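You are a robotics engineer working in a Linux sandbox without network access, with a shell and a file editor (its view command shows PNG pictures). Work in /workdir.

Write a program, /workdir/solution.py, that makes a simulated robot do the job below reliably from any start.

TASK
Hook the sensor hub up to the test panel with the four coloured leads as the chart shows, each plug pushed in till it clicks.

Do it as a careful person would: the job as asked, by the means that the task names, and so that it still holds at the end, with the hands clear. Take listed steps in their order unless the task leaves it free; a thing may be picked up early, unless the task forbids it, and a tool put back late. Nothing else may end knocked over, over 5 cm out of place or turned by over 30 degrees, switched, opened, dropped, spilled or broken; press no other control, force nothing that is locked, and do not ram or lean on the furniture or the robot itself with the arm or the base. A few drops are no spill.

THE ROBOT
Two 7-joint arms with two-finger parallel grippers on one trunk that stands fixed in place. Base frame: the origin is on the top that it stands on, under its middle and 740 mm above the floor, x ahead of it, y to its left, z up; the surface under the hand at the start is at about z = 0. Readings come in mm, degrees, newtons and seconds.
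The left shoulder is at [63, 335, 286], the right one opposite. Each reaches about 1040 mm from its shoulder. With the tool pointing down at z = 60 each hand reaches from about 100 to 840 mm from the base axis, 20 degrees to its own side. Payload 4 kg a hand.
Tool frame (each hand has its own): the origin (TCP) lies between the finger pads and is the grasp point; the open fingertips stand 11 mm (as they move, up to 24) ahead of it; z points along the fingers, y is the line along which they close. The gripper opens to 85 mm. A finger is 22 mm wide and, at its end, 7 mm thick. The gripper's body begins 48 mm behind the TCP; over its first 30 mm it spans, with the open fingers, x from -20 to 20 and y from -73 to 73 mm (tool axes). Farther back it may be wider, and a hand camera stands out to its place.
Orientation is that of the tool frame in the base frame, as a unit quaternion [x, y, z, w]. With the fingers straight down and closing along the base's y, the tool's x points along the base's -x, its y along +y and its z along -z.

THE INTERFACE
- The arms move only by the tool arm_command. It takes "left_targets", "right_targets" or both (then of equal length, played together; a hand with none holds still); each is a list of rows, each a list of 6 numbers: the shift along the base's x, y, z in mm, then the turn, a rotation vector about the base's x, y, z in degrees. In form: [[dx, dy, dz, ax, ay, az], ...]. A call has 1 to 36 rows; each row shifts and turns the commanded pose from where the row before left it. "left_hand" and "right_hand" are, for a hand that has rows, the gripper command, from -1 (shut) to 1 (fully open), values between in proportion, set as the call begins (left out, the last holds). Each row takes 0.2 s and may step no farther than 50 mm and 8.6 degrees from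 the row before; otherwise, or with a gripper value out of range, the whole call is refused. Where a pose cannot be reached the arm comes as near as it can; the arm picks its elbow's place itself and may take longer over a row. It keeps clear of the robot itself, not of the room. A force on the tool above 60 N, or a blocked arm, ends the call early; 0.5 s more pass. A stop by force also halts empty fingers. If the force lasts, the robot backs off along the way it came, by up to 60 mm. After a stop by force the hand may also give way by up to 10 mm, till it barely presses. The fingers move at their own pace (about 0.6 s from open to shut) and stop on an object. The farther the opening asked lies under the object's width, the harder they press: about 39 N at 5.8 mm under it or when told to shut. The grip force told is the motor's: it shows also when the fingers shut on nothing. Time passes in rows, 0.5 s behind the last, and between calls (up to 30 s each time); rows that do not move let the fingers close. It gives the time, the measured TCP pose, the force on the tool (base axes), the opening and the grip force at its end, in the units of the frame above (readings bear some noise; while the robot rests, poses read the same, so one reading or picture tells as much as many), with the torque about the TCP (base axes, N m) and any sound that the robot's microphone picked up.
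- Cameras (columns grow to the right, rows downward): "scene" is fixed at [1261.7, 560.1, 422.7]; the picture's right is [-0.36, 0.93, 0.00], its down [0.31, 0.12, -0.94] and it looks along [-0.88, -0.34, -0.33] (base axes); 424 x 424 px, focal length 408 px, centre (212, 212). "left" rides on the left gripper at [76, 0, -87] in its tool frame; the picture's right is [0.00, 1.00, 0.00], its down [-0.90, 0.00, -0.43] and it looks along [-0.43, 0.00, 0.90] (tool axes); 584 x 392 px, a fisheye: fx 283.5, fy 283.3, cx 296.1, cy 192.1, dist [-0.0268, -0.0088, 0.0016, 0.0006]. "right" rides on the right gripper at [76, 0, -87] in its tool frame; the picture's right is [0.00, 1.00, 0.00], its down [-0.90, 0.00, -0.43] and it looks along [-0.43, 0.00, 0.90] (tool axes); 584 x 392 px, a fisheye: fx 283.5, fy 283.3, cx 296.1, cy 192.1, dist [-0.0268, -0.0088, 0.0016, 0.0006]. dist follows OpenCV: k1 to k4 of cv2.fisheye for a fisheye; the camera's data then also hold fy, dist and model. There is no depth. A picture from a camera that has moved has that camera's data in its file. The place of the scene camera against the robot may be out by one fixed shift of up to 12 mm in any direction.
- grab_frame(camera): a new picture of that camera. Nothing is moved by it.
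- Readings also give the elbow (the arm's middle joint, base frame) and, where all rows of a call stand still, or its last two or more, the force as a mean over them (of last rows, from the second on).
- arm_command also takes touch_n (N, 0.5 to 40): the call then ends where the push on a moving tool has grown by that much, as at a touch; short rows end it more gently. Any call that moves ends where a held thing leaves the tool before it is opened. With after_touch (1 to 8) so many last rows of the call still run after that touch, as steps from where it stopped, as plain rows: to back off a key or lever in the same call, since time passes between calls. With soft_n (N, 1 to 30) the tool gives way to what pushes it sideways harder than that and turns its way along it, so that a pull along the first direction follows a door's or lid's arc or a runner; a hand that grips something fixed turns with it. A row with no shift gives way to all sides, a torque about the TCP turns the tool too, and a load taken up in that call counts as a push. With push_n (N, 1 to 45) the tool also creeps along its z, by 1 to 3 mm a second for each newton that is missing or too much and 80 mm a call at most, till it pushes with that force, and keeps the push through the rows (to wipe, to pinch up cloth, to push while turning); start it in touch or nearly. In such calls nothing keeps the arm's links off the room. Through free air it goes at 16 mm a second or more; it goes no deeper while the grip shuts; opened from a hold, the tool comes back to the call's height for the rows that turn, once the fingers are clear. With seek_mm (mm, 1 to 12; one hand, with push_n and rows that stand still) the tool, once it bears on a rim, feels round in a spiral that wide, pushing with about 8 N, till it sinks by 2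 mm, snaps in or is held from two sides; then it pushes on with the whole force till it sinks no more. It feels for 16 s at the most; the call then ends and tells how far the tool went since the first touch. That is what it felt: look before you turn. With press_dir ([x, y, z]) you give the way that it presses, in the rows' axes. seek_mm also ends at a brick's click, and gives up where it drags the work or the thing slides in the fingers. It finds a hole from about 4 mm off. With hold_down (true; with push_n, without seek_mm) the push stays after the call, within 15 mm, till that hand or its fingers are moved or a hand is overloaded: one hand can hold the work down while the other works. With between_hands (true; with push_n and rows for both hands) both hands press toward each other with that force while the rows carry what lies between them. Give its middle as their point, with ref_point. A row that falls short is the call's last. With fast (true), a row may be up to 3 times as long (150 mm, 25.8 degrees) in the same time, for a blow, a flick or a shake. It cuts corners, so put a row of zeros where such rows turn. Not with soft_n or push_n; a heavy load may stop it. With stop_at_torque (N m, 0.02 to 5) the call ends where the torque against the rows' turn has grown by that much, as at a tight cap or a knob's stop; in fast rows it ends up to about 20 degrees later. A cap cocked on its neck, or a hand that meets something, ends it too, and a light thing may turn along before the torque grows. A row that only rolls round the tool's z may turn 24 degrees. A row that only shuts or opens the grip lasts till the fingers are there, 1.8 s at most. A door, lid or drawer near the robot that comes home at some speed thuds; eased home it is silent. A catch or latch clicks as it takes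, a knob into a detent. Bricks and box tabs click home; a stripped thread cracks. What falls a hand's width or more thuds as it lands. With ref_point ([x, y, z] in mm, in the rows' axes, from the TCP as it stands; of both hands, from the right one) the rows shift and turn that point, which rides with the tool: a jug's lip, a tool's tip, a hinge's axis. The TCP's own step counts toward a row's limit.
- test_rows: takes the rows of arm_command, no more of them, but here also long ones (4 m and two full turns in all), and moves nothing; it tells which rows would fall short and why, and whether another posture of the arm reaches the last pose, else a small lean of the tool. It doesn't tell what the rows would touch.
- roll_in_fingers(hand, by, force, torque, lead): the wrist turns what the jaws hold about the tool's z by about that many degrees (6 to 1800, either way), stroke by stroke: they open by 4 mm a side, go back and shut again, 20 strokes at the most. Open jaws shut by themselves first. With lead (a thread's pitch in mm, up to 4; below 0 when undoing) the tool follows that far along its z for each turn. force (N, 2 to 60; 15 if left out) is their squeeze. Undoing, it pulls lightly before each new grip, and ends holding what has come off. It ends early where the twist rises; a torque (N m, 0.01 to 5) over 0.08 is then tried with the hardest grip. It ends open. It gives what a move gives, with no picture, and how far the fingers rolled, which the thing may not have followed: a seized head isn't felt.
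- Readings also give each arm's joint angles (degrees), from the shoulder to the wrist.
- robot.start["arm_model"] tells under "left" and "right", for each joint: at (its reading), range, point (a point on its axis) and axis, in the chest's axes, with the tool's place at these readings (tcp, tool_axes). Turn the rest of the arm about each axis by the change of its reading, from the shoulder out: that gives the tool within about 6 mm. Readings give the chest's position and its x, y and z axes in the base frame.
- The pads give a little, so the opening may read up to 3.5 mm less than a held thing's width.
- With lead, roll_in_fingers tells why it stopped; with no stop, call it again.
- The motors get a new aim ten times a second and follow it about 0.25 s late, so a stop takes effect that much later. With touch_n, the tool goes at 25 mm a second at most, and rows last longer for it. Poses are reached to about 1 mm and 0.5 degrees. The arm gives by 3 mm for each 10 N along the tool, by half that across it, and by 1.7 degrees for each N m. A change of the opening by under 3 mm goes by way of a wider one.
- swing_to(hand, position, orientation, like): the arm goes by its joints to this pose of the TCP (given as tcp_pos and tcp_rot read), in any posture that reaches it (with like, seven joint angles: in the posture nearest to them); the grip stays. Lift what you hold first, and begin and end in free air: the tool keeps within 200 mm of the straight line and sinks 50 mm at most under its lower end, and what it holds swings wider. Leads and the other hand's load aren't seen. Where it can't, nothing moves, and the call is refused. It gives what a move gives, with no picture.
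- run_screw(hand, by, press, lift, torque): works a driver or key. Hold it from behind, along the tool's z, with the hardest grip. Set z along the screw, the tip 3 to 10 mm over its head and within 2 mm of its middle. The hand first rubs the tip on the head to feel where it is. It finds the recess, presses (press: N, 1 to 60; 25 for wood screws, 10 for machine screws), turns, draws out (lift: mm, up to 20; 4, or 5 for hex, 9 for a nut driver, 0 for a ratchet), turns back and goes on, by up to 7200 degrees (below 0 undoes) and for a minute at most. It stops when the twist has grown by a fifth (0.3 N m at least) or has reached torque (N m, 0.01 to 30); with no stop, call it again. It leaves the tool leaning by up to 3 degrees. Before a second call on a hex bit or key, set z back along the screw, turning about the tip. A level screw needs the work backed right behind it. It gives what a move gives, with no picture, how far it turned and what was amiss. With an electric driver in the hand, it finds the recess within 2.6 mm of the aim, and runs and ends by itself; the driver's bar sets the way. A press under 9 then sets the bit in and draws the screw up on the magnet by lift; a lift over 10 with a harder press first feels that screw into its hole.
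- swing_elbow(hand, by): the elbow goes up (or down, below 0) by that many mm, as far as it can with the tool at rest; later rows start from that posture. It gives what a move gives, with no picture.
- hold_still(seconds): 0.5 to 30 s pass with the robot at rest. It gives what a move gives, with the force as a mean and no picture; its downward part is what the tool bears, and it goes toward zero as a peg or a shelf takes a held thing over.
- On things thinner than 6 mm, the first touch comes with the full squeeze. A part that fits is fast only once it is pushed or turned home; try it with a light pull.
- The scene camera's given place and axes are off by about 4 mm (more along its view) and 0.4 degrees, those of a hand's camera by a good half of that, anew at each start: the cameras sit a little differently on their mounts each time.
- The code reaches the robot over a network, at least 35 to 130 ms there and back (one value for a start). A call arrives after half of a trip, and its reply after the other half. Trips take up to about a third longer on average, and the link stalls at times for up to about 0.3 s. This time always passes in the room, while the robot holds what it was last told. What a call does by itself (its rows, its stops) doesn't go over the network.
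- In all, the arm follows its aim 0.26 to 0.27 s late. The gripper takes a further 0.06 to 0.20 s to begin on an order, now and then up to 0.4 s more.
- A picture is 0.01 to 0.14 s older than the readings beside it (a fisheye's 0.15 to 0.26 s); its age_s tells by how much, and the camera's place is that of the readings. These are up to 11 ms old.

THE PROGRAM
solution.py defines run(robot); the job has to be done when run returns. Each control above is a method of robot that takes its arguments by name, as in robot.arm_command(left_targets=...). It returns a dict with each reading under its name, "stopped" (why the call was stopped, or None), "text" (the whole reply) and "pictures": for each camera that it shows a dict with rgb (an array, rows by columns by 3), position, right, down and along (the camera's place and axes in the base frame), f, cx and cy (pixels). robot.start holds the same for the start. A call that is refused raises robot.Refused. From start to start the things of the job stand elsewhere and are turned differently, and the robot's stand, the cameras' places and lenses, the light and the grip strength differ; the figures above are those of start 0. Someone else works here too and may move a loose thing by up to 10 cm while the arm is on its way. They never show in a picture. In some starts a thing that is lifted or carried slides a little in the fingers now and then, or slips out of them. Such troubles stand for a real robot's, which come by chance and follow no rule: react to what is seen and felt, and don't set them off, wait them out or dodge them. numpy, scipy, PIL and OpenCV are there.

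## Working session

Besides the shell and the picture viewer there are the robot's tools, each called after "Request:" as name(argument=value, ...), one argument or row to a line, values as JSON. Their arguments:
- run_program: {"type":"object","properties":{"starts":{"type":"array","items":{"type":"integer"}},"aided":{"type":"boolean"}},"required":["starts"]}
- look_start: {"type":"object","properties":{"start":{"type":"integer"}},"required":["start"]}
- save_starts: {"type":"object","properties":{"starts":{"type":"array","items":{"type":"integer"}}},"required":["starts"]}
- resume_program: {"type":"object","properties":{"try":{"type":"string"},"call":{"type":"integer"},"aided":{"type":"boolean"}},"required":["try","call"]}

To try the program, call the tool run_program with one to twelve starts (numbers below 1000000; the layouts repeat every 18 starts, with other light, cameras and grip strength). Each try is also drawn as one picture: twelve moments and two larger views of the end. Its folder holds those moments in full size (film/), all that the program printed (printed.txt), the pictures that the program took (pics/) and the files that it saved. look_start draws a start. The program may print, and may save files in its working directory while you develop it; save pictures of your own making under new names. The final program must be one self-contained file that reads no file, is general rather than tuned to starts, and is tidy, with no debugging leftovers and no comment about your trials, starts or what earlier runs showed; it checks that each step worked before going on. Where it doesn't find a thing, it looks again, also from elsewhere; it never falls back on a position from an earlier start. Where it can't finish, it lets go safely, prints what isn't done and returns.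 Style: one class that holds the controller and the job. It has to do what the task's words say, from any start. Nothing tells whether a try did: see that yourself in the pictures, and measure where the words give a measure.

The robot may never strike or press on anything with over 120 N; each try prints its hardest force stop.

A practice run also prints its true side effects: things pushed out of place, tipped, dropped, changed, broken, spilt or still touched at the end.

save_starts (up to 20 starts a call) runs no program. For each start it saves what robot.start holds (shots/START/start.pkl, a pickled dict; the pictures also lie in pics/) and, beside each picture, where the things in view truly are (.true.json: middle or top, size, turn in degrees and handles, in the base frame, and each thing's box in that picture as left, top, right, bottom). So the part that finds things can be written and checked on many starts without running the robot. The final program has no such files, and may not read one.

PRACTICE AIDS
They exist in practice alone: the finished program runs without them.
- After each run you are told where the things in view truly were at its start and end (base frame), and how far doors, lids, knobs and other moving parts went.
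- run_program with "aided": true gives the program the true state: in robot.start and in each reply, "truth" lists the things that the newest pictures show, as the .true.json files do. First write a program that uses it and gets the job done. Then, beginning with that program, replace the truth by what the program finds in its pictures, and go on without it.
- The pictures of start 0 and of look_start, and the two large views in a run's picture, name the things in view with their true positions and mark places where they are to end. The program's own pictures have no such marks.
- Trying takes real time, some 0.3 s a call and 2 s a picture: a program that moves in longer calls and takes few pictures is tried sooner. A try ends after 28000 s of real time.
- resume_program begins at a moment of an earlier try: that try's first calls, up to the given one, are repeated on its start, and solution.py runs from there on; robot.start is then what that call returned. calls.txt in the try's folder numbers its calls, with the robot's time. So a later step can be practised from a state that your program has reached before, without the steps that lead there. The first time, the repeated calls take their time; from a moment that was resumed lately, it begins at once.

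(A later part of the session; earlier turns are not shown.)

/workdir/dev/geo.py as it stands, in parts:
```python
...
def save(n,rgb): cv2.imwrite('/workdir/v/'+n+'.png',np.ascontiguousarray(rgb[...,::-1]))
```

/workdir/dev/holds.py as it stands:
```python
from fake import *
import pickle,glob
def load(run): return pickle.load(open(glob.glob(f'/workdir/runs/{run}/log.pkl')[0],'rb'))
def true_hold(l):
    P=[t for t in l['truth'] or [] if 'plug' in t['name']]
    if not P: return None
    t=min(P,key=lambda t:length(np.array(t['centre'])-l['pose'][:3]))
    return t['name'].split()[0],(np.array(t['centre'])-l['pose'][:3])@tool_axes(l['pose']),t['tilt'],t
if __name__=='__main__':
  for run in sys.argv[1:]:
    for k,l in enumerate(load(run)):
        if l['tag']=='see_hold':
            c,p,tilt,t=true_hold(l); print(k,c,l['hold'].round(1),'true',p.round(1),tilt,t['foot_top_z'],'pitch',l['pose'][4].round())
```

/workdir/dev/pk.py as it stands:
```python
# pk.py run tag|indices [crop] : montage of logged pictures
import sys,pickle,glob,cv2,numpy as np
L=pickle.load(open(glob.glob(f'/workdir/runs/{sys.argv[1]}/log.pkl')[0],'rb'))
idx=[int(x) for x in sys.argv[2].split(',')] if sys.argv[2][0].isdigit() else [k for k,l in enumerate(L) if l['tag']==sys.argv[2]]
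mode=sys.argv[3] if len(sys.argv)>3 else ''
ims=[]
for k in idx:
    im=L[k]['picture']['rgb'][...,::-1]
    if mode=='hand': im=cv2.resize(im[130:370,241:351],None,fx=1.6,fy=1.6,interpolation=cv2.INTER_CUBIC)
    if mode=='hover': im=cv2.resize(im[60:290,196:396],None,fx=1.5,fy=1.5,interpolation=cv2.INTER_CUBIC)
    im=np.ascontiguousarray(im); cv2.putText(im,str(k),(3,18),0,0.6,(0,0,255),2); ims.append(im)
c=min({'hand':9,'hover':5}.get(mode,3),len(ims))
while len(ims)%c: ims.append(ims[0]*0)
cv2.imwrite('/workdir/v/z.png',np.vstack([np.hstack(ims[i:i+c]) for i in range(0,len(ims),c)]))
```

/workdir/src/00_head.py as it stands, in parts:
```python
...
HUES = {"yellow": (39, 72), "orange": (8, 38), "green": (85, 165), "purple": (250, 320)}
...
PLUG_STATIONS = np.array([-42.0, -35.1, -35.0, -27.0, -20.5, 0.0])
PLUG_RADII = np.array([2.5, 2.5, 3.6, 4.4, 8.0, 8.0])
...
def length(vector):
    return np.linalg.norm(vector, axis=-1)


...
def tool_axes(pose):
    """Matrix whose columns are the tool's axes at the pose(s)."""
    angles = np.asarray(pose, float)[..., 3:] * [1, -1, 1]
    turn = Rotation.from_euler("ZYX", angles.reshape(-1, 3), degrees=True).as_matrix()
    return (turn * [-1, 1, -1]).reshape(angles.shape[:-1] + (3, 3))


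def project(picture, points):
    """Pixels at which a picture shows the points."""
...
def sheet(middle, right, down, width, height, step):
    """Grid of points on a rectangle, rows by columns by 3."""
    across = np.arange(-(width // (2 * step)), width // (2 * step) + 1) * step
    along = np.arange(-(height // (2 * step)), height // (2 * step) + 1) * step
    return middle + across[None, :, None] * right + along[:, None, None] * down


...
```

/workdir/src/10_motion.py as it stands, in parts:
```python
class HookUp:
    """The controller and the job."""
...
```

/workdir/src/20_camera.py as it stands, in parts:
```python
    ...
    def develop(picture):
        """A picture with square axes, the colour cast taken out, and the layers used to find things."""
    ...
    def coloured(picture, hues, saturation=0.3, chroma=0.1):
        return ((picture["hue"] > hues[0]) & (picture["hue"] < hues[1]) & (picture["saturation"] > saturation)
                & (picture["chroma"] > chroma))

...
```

View /workdir/v/z.png

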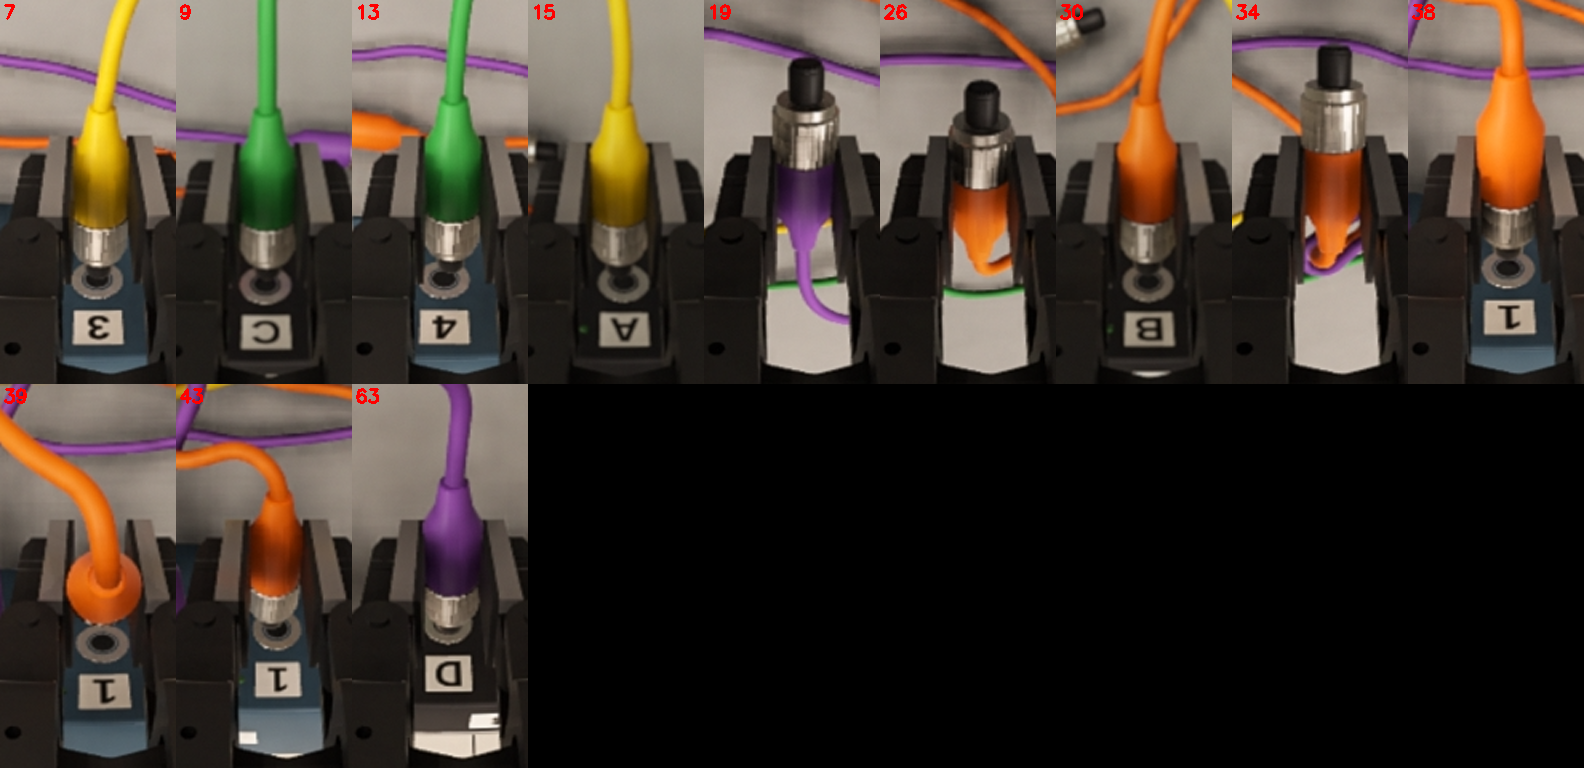

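```bash
cd /workdir/dev; tail -12 ../runs/010_start14/log.txt | cut -c1-220; python3 pk.py 010_start14 117,118,119,120,89,95
```

```text
1564.0 #803 look_at_leads 1 -> None y260  | o303  | g185  | p310 [123.0, 202.0]/-69/0.89 
1564.0 #803 cheapest_insertion -> {cost:8.32 thing:{colour:purple point:[348.7, -463.9, 8.0] heading:336.21 match:0.89} hand:right pose:[339.5, -459.9, 29.5, -23.8, 0.0, 0.0] gap:6.00 blocked:False socket:{box:1 place:1 
1573.6 #807 PIC 119 hover right [340.3, -460.1, 81.2, -23.5, 0.4, -0.0]
1573.6 #808 hover -> {cost:8.37 thing:{colour:purple point:[349.3, -463.7, 8.0] heading:335.68 match:0.92} hand:right pose:[340.2, -459.6, 29.5, -24.3, 0.0, 0.0] gap:6.00 blocked:False socket:{box:1 place:1 colour:purple
1579.0 #811 come_down -> -0.50  
1580.6 #812 pinch -> True 16.60 
1585.5 #816 PIC 120 see_hold right [427.7, -353.5, 91.3, 45.6, -0.5, 0.2]
1585.5 #816   fit purple [-8.4, 21.0, 0.3, 0.0] ([-15.1, 49.5, -11.4, -1.1],0.80)
1592.9 #819   CMD right [460.3, -321.0, 73.3, 45.3, -2.2, 0.7] stopped in row 3 (right hand): it sank and bears again, or is held from two sides; the com {the right tool went since the first touch:(5.10,5.30,0.90) heard:
1592.9 #819 push_in -> True [15.1, 16.1, 0.3, -0.0, -2.5, 0.7] 
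1595.9 #821 plug_in -> True  
1599.9 #823 END
```

View /workdir/v/z.png

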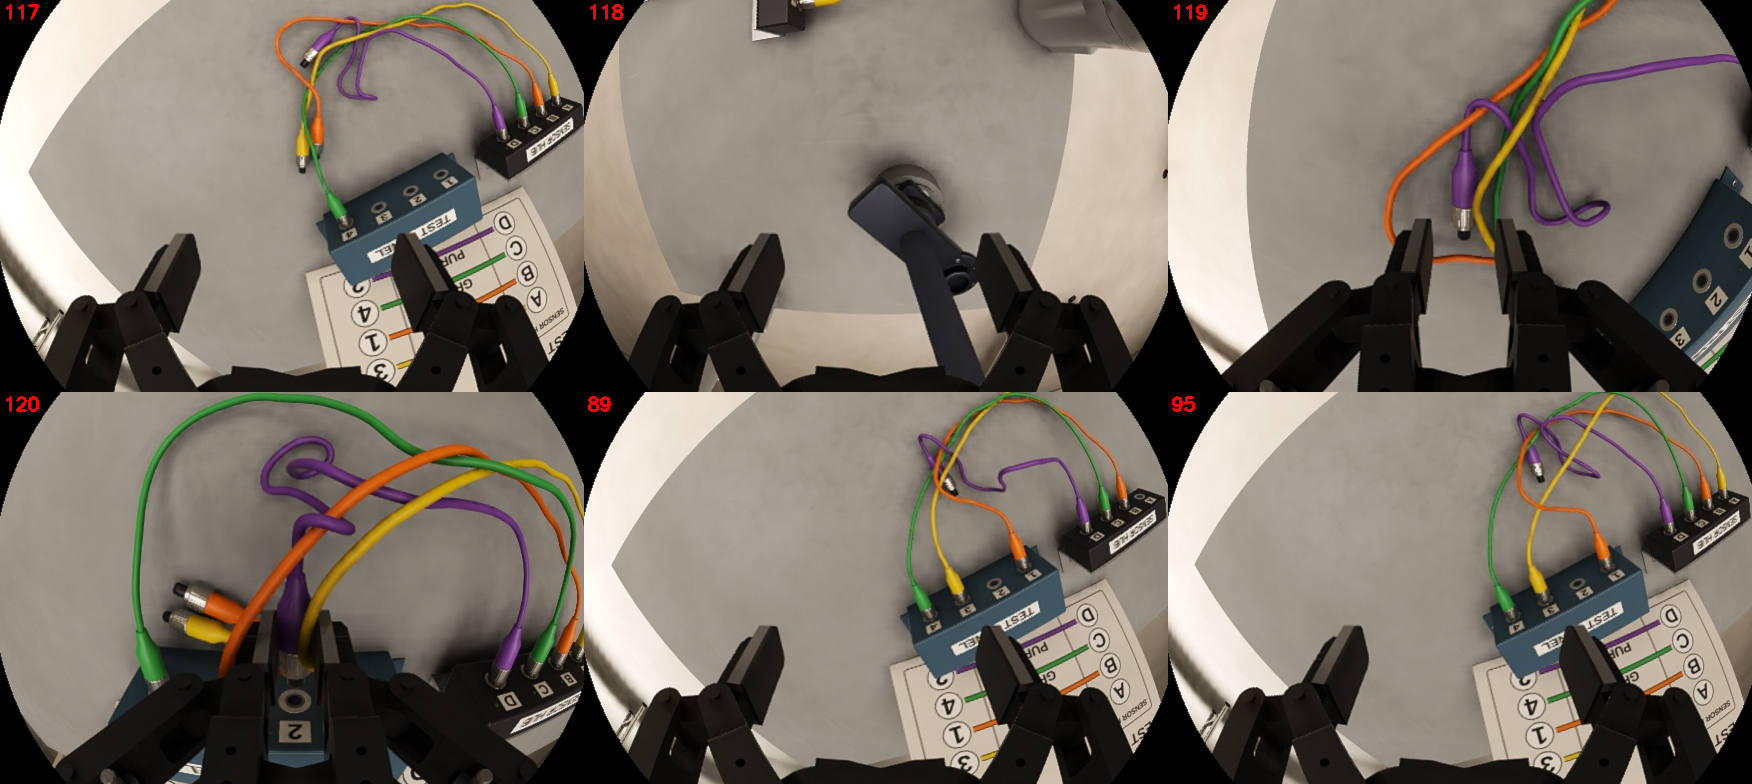

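```bash
cd /workdir/dev; python3 - <<'E'
from holds import *
L=load('010_start14'); prev=None
for k,l in enumerate(L):
    z=[(t['name'][0],t['centre']) for t in l['truth'] or [] if t['name'] in('yellow plug','orange plug') and t['centre'][0]>300]
    if k>=96 and l['tag']=='look_at_leads' and z!=prev and len(z)==2: print(k,l['time'],z); prev=z
E
awk '$1>1200 && $1<1570' ../runs/010_start14/log.txt | grep -vE "look_at|cheapest_ins" | cut -c1-250; head -5 ../runs/010_start14/calls.txt
```

```text
96 1325.8 [('y', [494.0, -350.0, 52.0]), ('o', [430.0, -285.0, 52.0])]
112 1497.8 [('y', [480.0, -444.0, 8.0]), ('o', [458.0, -432.0, 12.0])]
117 1556.7 [('y', [480.0, -444.0, 8.0]), ('o', [458.0, -431.0, 11.0])]
1200.5 #611   CMD left [313.6, -177.7, 71.0, 44.3, -18.0, -1.4] stopped in row 3 (left hand): it sank and bears again, or is held from two sides; the comm {the left tool went since the first touch:(4.50,5.50,0.80) heard:snap} (-0.20,-2.30,-0.20) 16.4
1200.5 #611 push_in -> True [10.1, 11.6, -0.6, -1.2, -3.1, -1.4] 
1203.7 #613 plug_in -> True  
1221.9 #624 cheapest_pull -> {cost:1.55 thing:{colour:purple point:[365.3, -372.9, 3.0] heading:52.21} hand:right pose:[365.3, -372.9, 24.5, 52.2, 0.0, 0.0] gap:1.00 blocked:False goal:[422.7, -511.5, 24.5, 52.2, 0.0, 0.0]}  
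1229.3 #629 come_down -> 16.40  
1232.3 #631 pinch -> False 27.60 
1232.3 #631 pull -> False  
1263.7 #646 PIC 92 hover left [50.5, -184.6, 80.0, 149.4, -15.1, 0.2]
1263.7 #647 hover -> {cost:3.60 thing:{colour:yellow point:[41.6, -177.5, 8.0] heading:148.65 match:0.92} hand:left pose:[50.2, -182.7, 26.5, 148.6, -15.0, 0.0] gap:1.00 blocked:False socket:{box:0 place:0 colour:yellow} goal:[219.6, -146.2, 92.0, 45
1269.2 #650 come_down -> -0.75  
1270.6 #651 pinch -> True 16.20 
1278.9 #655 PIC 93 see_hold left [218.2, -147.0, 91.9, 45.6, -14.6, 0.2]
1278.9 #655   fit yellow [-15.8, 14.7, -15.2, 0.0] ([-14.5, 15.4, 5.8, -0.4],0.91)
1285.8 #658   CMD left [247.6, -114.8, 71.5, 45.2, -19.3, 0.1] stopped in row 3 (left hand): it sank and bears again, or is held from two sides; the comm {the left tool went since the first touch:(5.80,9.40,1.30) heard:snap} (-0.60,-1.10,0.90) 16.00
1285.8 #658 push_in -> True [7.0, 10.1, 1.5, -0.3, -4.1, 0.1] 
1288.9 #660 plug_in -> True  
1305.5 #671 cheapest_pull -> {cost:1.90 thing:{colour:purple point:[299.3, -428.7, 3.0] heading:144.82} hand:right pose:[304.5, -432.3, 26.5, 144.8, 15.0, 0.0] gap:1.00 blocked:False goal:[410.6, -538.4, 26.5, 144.8, 15.0, 0.0]}  
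1316.7 #676 come_down -> 6.85  
1319.6 #678 pinch -> False 28.60 
1319.6 #678 pull -> False  
1333.3 #686 cheapest_pull -> {cost:11.15 thing:{colour:purple point:[313.4, -383.3, 3.0] heading:35.90} hand:right pose:[315.5, -377.3, 26.5, 70.9, -15.0, 0.0] gap:1.00 blocked:True goal:[372.9, -515.9, 26.5, 70.9, -15.0, 0.0]}  
1341.9 #690 PIC 98 hover right [339.3, -402.0, 81.8, 37.4, -0.0, 0.3]
1341.9 #690 hover -> None  
1341.9 #690 plug_in -> False  
1359.8 #698 cheapest_pull -> {cost:14.82 thing:{colour:purple point:[348.8, -394.1, 8.0] heading:38.10 match:0.82} hand:right pose:[340.9, -400.2, 29.5, 218.1, 0.0, 0.0] gap:6.00 blocked:True goal:[379.2, -492.6, 29.5, 218.1, 0.0, 0.0]}  
1370.4 #703 PIC 101 hover right [341.1, -399.5, 80.4, 218.3, -0.1, 0.3]
1370.4 #703 hover -> None  
1370.4 #703 plug_in -> False  
1394.9 #715 cheapest_pull -> {cost:inf}  
1411.4 #722 PIC 104 hover right [339.3, -401.2, 79.6, 36.7, -0.1, -0.2]
1411.4 #722 hover -> None  
1411.4 #722 plug_in -> False  
1423.9 #730 cheapest_pull -> {cost:inf}  
1431.7 #734 PIC 107 hover right [340.6, -401.3, 80.0, 217.2, 0.1, -0.0]
1431.7 #734 hover -> None  
1431.7 #734 plug_in -> False  
1448.3 #742 cheapest_pull -> {cost:inf}  
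1448.3 #742 route right [339.5, -402.4, 80.0, 397.0, 0.0, 0.0] -> None  
1448.3 #742 hover -> None  
1448.3 #742 plug_in -> False  
1472.2 #751 cheapest_pull -> {cost:5.69 thing:{colour:purple point:[357.5, -337.3, 3.0] heading:99.76} hand:right pose:[357.5, -337.3, 24.5, 64.8, 0.0, 0.0] gap:1.00 blocked:False goal:[414.9, -475.9, 24.5, 64.8, 0.0, 0.0]}  
1480.8 #756 come_down -> 0.40  
1482.4 #757 pinch -> True 3.60 
1484.6 #759 arrived right [414.9, -475.9, 60.0, 64.8, 0.0, 0.0] -> False [411.2, -453.4, 56.6, 67.1, 1.3, 1.1] 
1485.6 #761   CMD right [413.0, -476.6, 58.6, 64.7, -0.2, -1.1] None {heard:pop, pop} (-1.70,3.80,-0.20) 3.60
1490.3 #764 come_down -> 2.66  
1493.8 #766 lay_down right -> None  
1493.8 #766 pull -> False  
1525.2 #780 PIC 114 hover right [336.2, -459.7, 79.3, 154.9, -0.2, -0.3]
1525.2 #780 hover -> None  
1525.2 #780 plug_in -> False  
1538.6 #788 cheapest_pull -> {cost:3.74 thing:{colour:purple point:[374.2, -423.3, 3.0] heading:4.62} hand:right pose:[374.2, -423.3, 24.5, 39.6, 0.0, 0.0] gap:1.00 blocked:False goal:[416.7, -380.9, 24.5, 39.6, 0.0, 0.0]}  
1550.4 #793 come_down -> 5.20  
1553.4 #795 pinch -> False 28.00 
1553.4 #795 pull -> False  
1 1.0 s test_rows
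2 8.3 s arm_command
3 8.4 s test_rows
4 10.9 s arm_command
5 12.0 s hold_still
```

```bash
cd /workdir/dev; cat > t_hold.py <<'E'
from holds import *
def redevelop(l):
    p=dict(l['picture']); p['cx']+=.5; p['cy']+=.5
    return HookUp.develop(p)
def dataset(runs):
    D=[]
    for run in runs:
        for k,l in enumerate(load(run)):
            if l['tag']=='see_hold':
                c,p,tilt,t=true_hold(l); D.append(dict(run=run,k=k,colour=c,pic=redevelop(l),pose=l['pose'],hold=l['hold'],true=p,tilt=tilt))
    return D
E
cat > /tmp/prof.py <<'E'
import sys; sys.path.insert(0,'/workdir/dev')
from t_hold import *
D=dataset(['010_start14','010_start0'])
ims=[]
for d in D:
    if (d['run'][-1],d['k']) not in [('4',9),('4',11),('4',17),('4',25),('0',7),('0',13),('0',19),('0',26)]: continue
    ax=tool_axes(d['pose']); pt=d['pose'][:3]+ax@d['true']; rev=abs(d['hold'][2])>90
    a=ax@[1 if rev else -1,0,0]; y=ax[:,1]
    n=np.cross(a,y); 
    # unrolled view in the plane through the axis
    S=sheet(pt-8*a,y,-a,28,84,0.125)
    m=project(d['pic'],S).astype(np.float32)
    im=cv2.remap(d['pic']['rgb'],m[...,0],m[...,1],cv2.INTER_CUBIC); im=(255*(im/255)**0.65).astype(np.uint8)
    for s,r in list(zip(PLUG_STATIONS,PLUG_RADII))+[(15.5,8),(26,4.5)]:
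        for sg in(-1,1): cv2.circle(im,(int(112+sg*r*8),int(336-(s+8)*8)),2,(255,0,0),-1)
    ims.append(im)
geo.save('z',np.hstack(ims))
E
python3 /tmp/prof.py
```

```text
(no output)
```

View /workdir/v/z.png

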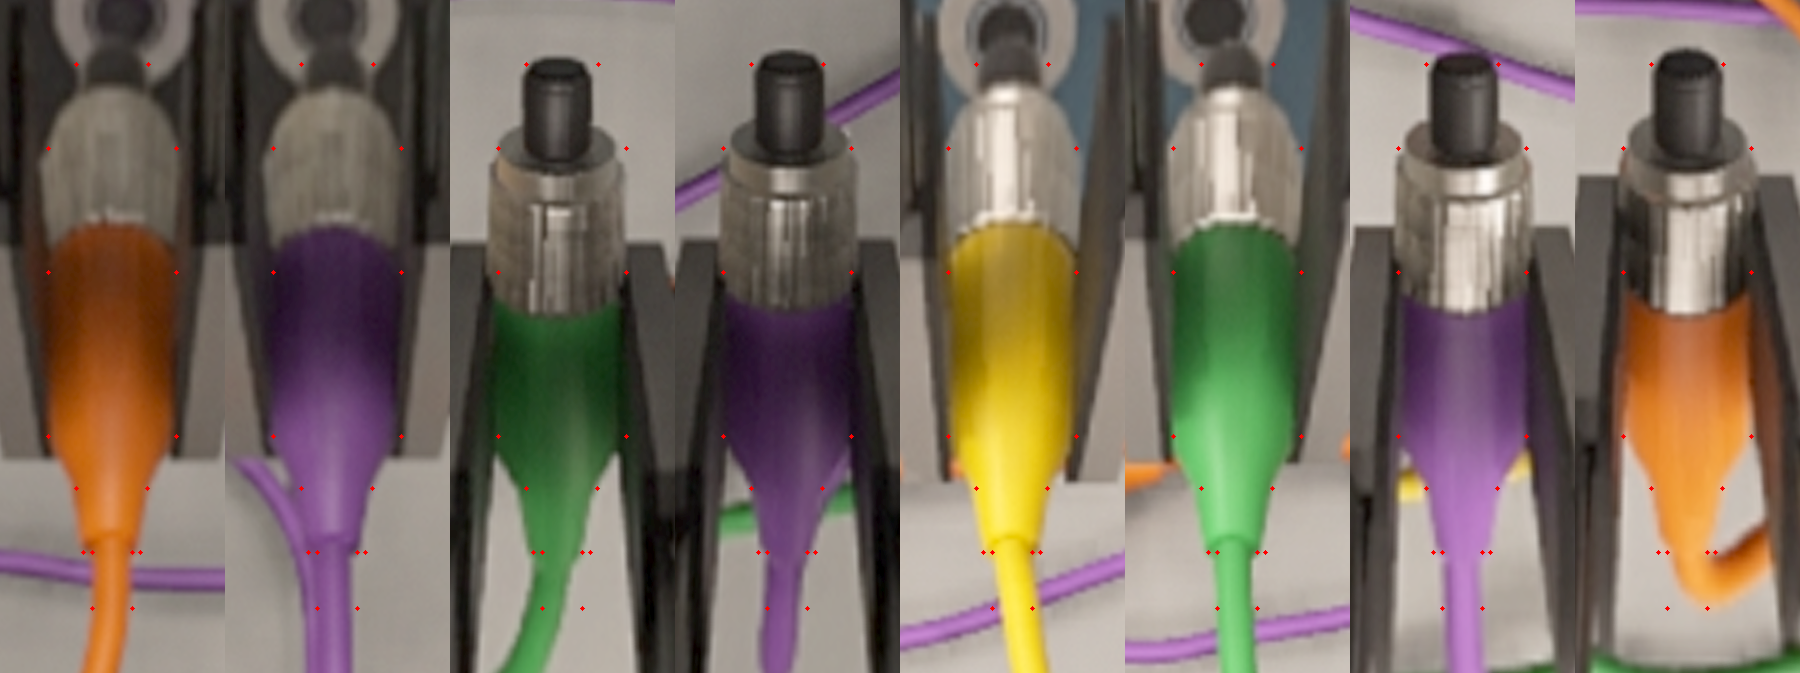

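```bash
cd /workdir/dev; cat > /tmp/ef.py <<'E'
import sys; sys.path.insert(0,'/workdir/dev')
from t_hold import *
D=dataset(sys.argv[1:] or ['010_start14','010_start0'])
def arc(along,r,a,sg=1):
    f=np.radians(np.linspace(-a,a,10)); return np.c_[np.full(10,along),r*np.sin(f),sg*r*np.cos(f)]
def line(a,b): return np.linspace((*a,0),(*b,0),12)[1:-1]
def both(e): return [e*[1,-1,1],e[::-1]]
def outlines(m,rev):
    r0,r1,s1,s2,r2,b,ca,nr,nt=m
    col=both(line((-32,r0),(s1,r1)))+both(line((s1,r1),(s2,r2)))+[arc(b,8,55)]*2
    if rev: oth=[e[::-1] for e in both(line((18,nr),(24,nr)))+[arc(nt,3.8,60,-1)]]
    else: oth=[arc(ca,7.4,30)]
    return np.array(col),np.array(oth)
def layers(d):
    p=d['pic']; own=HookUp.coloured(p,HUES[d['colour']],0.12,0.015)
    return np.log(1+4*p['chroma']*own/(p['grey']+0.1)),np.log(p['grey']+0.03)
def contrast(p,layer,pts):
    px=project(p,pts); w=np.gradient(px,axis=-2); n=w[...,::-1]*[1,-1]/length(w)[...,None]
    b=[ndimage.map_coordinates(layer,np.moveaxis(px+s*n,-1,0)[::-1],order=1) for s in (1.,-1.)]
    return np.tanh((b[0]-b[1])/0.8).mean(-1)
def place(d,H,o):
    t=np.radians(H[:,2]); z=0*t; rev=-1 if abs(d['hold'][2])>90 else 1
    a=np.c_[-np.cos(t),z,np.sin(t)]; y=np.tile([0,rev,0],(len(t),1)); up=np.cross(a,y)
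    F=np.stack([a,y,up],1); P=np.c_[H[:,0],H[:,3],H[:,1]]
    return d['pose'][:3]+(P[:,None,None]+np.einsum('ekj,njl->nekl',o,F))@tool_axes(d['pose']).T
def score(d,m,H,per=False):
    v=np.concatenate([contrast(d['pic'],l,place(d,H,o)) for l,o in zip(d['L'],outlines(m,abs(d['hold'][2])>90))],-1)
    return v if per else v.mean(-1)
for d in D:
    d['L']=layers(d); d['T']=np.r_[d['true'][0],d['true'][2],d['hold'][2],d['true'][1]]
good=[d for d in D if abs(d['tilt']-90)<=1]
m=np.array([3.4,4.7,-26.5,-19.5,8,0,14.5,4.2,25])
F=np.array(list(itertools.product(range(-2,3),repeat=4)))
def refine(d,m,h,steps,prior):
    for st in steps:
        H=h+F*st; v=score(d,m,H)-prior(H); h=H[v.argmax()]
    return h
if __name__=='__main__':
  for it in range(3):
    for d in good: d['H']=refine(d,m,d['T'],[np.array([.5,.5,.5,.3]),np.array([.15,.15,.15,.1])],lambda H:0.04*(((H-d['T'])/[1,1,1,3])**2).sum(-1))
    off=np.mean([(d['H']-d['T'])*[-1 if abs(d['hold'][2])>90 else 1,1,-1 if abs(d['hold'][2])>90 else 1,1] for d in good],0)
    print(m.round(2).tolist(),off.round(2),[np.mean([score(d,m,d['H'][None],True)[0] for d in good if (abs(d['hold'][2])>90)==r],0).round(2).tolist() for r in(0,1)])
    m=optimize.minimize(lambda x:-np.mean([score(d,x,d['H'][None])[0] for d in good]),m,method='Nelder-Mead',options={'initial_simplex':m+np.r_[[np.zeros(9)],0.3*np.eye(9)],'xatol':0.03,'maxfev':500}).x
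  G=np.array(list(itertools.product(np.arange(-16,16.1,1.5),np.arange(-18,8.1,1.5),np.arange(-20,21,5.),(0,))))
  import time
  for d in D:
    t=time.time(); h0=np.r_[d['hold'],0]
    if d['k'] in(43,44,39) and d['hold'][0]>0: h0[0]=d['true'][0]
    prior=lambda H:0.03*np.sqrt((((H-h0)/[6,6,8,3])**2).sum(-1))
    H=h0+G; v=score(d,m,H)-prior(H)
    h=max((refine(d,m,H[k],[np.array(s) for s in([.5,.5,1.5,.4],[.3,.3,.8,.2],[.15,.15,.4,.1])],prior) for k in np.argsort(-v)[:5]),key=lambda h:(score(d,m,h[None])-prior(h[None]))[0])
    print(d['k'],d['colour'][0],'R' if abs(h0[2])>90 else ' ','err',(h-d['T']).round(1),'true tilt',d['tilt']-90,'score',score(d,m,h[None]).round(2),round(time.time()-t,1))
E
python3 /tmp/ef.py
```

```text
[3.4, 4.7, -26.5, -19.5, 8.0, 0.0, 14.5, 4.2, 25.0] [ 0.1  -0.12 -0.02 -0.19] [[0.6299999952316284, 0.7099999785423279, 0.6800000071525574, 0.6700000166893005, 0.75, 0.75, 0.07999999821186066], [0.699999988079071, 0.7599999904632568, 0.49000000953674316, 0.5600000023841858, 0.7300000190734863, 0.7300000190734863, 0.8899999856948853, 0.9200000166893005, 0.5699999928474426]]
[3.6, 5.6, -24.62, -23.98, 5.98, -0.01, 16.25, 4.27, 25.71] [ 0.09  0.04  0.02 -0.18] [[0.7200000286102295, 0.7900000214576721, 0.7699999809265137, 0.8100000023841858, 0.75, 0.75, 0.75], [0.6100000143051147, 0.7599999904632568, 0.6700000166893005, 0.7599999904632568, 0.7200000286102295, 0.7200000286102295, 0.8999999761581421, 0.9100000262260437, 0.8700000047683716]]
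[3.65, 5.63, -24.68, -23.99, 6.04, -0.03, 16.28, 4.24, 25.81] [ 0.08  0.06  0.01 -0.18] [[0.7300000190734863, 0.800000011920929, 0.7799999713897705, 0.8100000023841858, 0.75, 0.75, 0.7599999904632568], [0.6000000238418579, 0.75, 0.6700000166893005, 0.7699999809265137, 0.7099999785423279, 0.7099999785423279, 0.8999999761581421, 0.9100000262260437, 0.8799999952316284]]
7 y R err [ 0.2  0.3 -2.2 -0.2] true tilt -1 score [0.86] 0.3
9 o   err [ 0.3  0.1  0.4 -0.2] true tilt 0 score [0.8] 0.2
11 p   err [-1.   2.1 -1.1 -0.6] true tilt 0 score [0.64] 0.2
17 g R err [-0.6  0.6 -0.8 -0.7] true tilt -1 score [0.83] 0.2
21 g   err [-1.4  1.2 -0.  -0.1] true tilt 0 score [0.8] 0.2
25 p R err [-0.1  0.6 -1.6  0.3] true tilt 0 score [0.7] 0.2
29 o R err [-0.9  0.3 -2.6 -0.6] true tilt 0 score [0.82] 0.2
42 p R err [-12.5  17.7  -8.8   2.1] true tilt 3 score [0.38] 0.2
43 p R err [-0.2  0.6  0.   0.5] true tilt 0 score [0.71] 0.2
44 p R err [ 0.3  0.1  0.4 -0.1] true tilt 0 score [0.75] 0.2
61 p R err [ -0.2  -0.3 -15.4  -0.4] true tilt -16 score [0.8] 0.2
69 p R err [-1.6  0.9  5.  -0.1] true tilt 8 score [0.73] 0.2
83 p   err [-0.3  0.5 -5.4  0.4] true tilt 5 score [0.76] 0.2
87 g   err [-0.1  0.1  0.  -0.6] true tilt 0 score [0.8] 0.2
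93 y   err [ 0.  -0.2  0.  -0.5] true tilt 0 score [0.84] 0.2
120 p   err [-0.7  1.5 -1.2 -0.1] true tilt 0 score [0.63] 0.2
7 y   err [ 0.8 -0.5  1.1 -0.3] true tilt 0 score [0.87] 0.2
9 g   err [-0.7  0.9 -0.3 -0.2] true tilt 0 score [0.8] 0.2
13 g   err [ 1.2 -0.6  0.8 -0.7] true tilt 0 score [0.78] 0.2
15 y   err [ 2.1 -2.  -0.4 -0.2] true tilt 1 score [0.81] 0.2
19 p R err [0.2 0.2 0.4 0.1] true tilt 0 score [0.82] 0.2
26 o R err [-0.   0.7 -1.9  0. ] true tilt 2 score [0.84] 0.2
30 o   err [ 0.3 -0.4 -0.8 -0.3] true tilt 1 score [0.77] 0.2
34 o R err [  0.4   1.7 -10.    0.3] true tilt -10 score [0.79] 0.2
38 o   err [ 2.  -1.2  6.5 -0.3] true tilt -6 score [0.81] 0.2
39 o   err [-17.8  14.7  -4.7  -0.2] true tilt -45 score [0.59] 0.2
43 o   err [ 2.7 -1.9 -1.1  0.8] true tilt 1 score [0.81] 0.2
63 p   err [ 1.1  0.3 -4.6 -0.9] true tilt 3 score [0.75] 0.2
```

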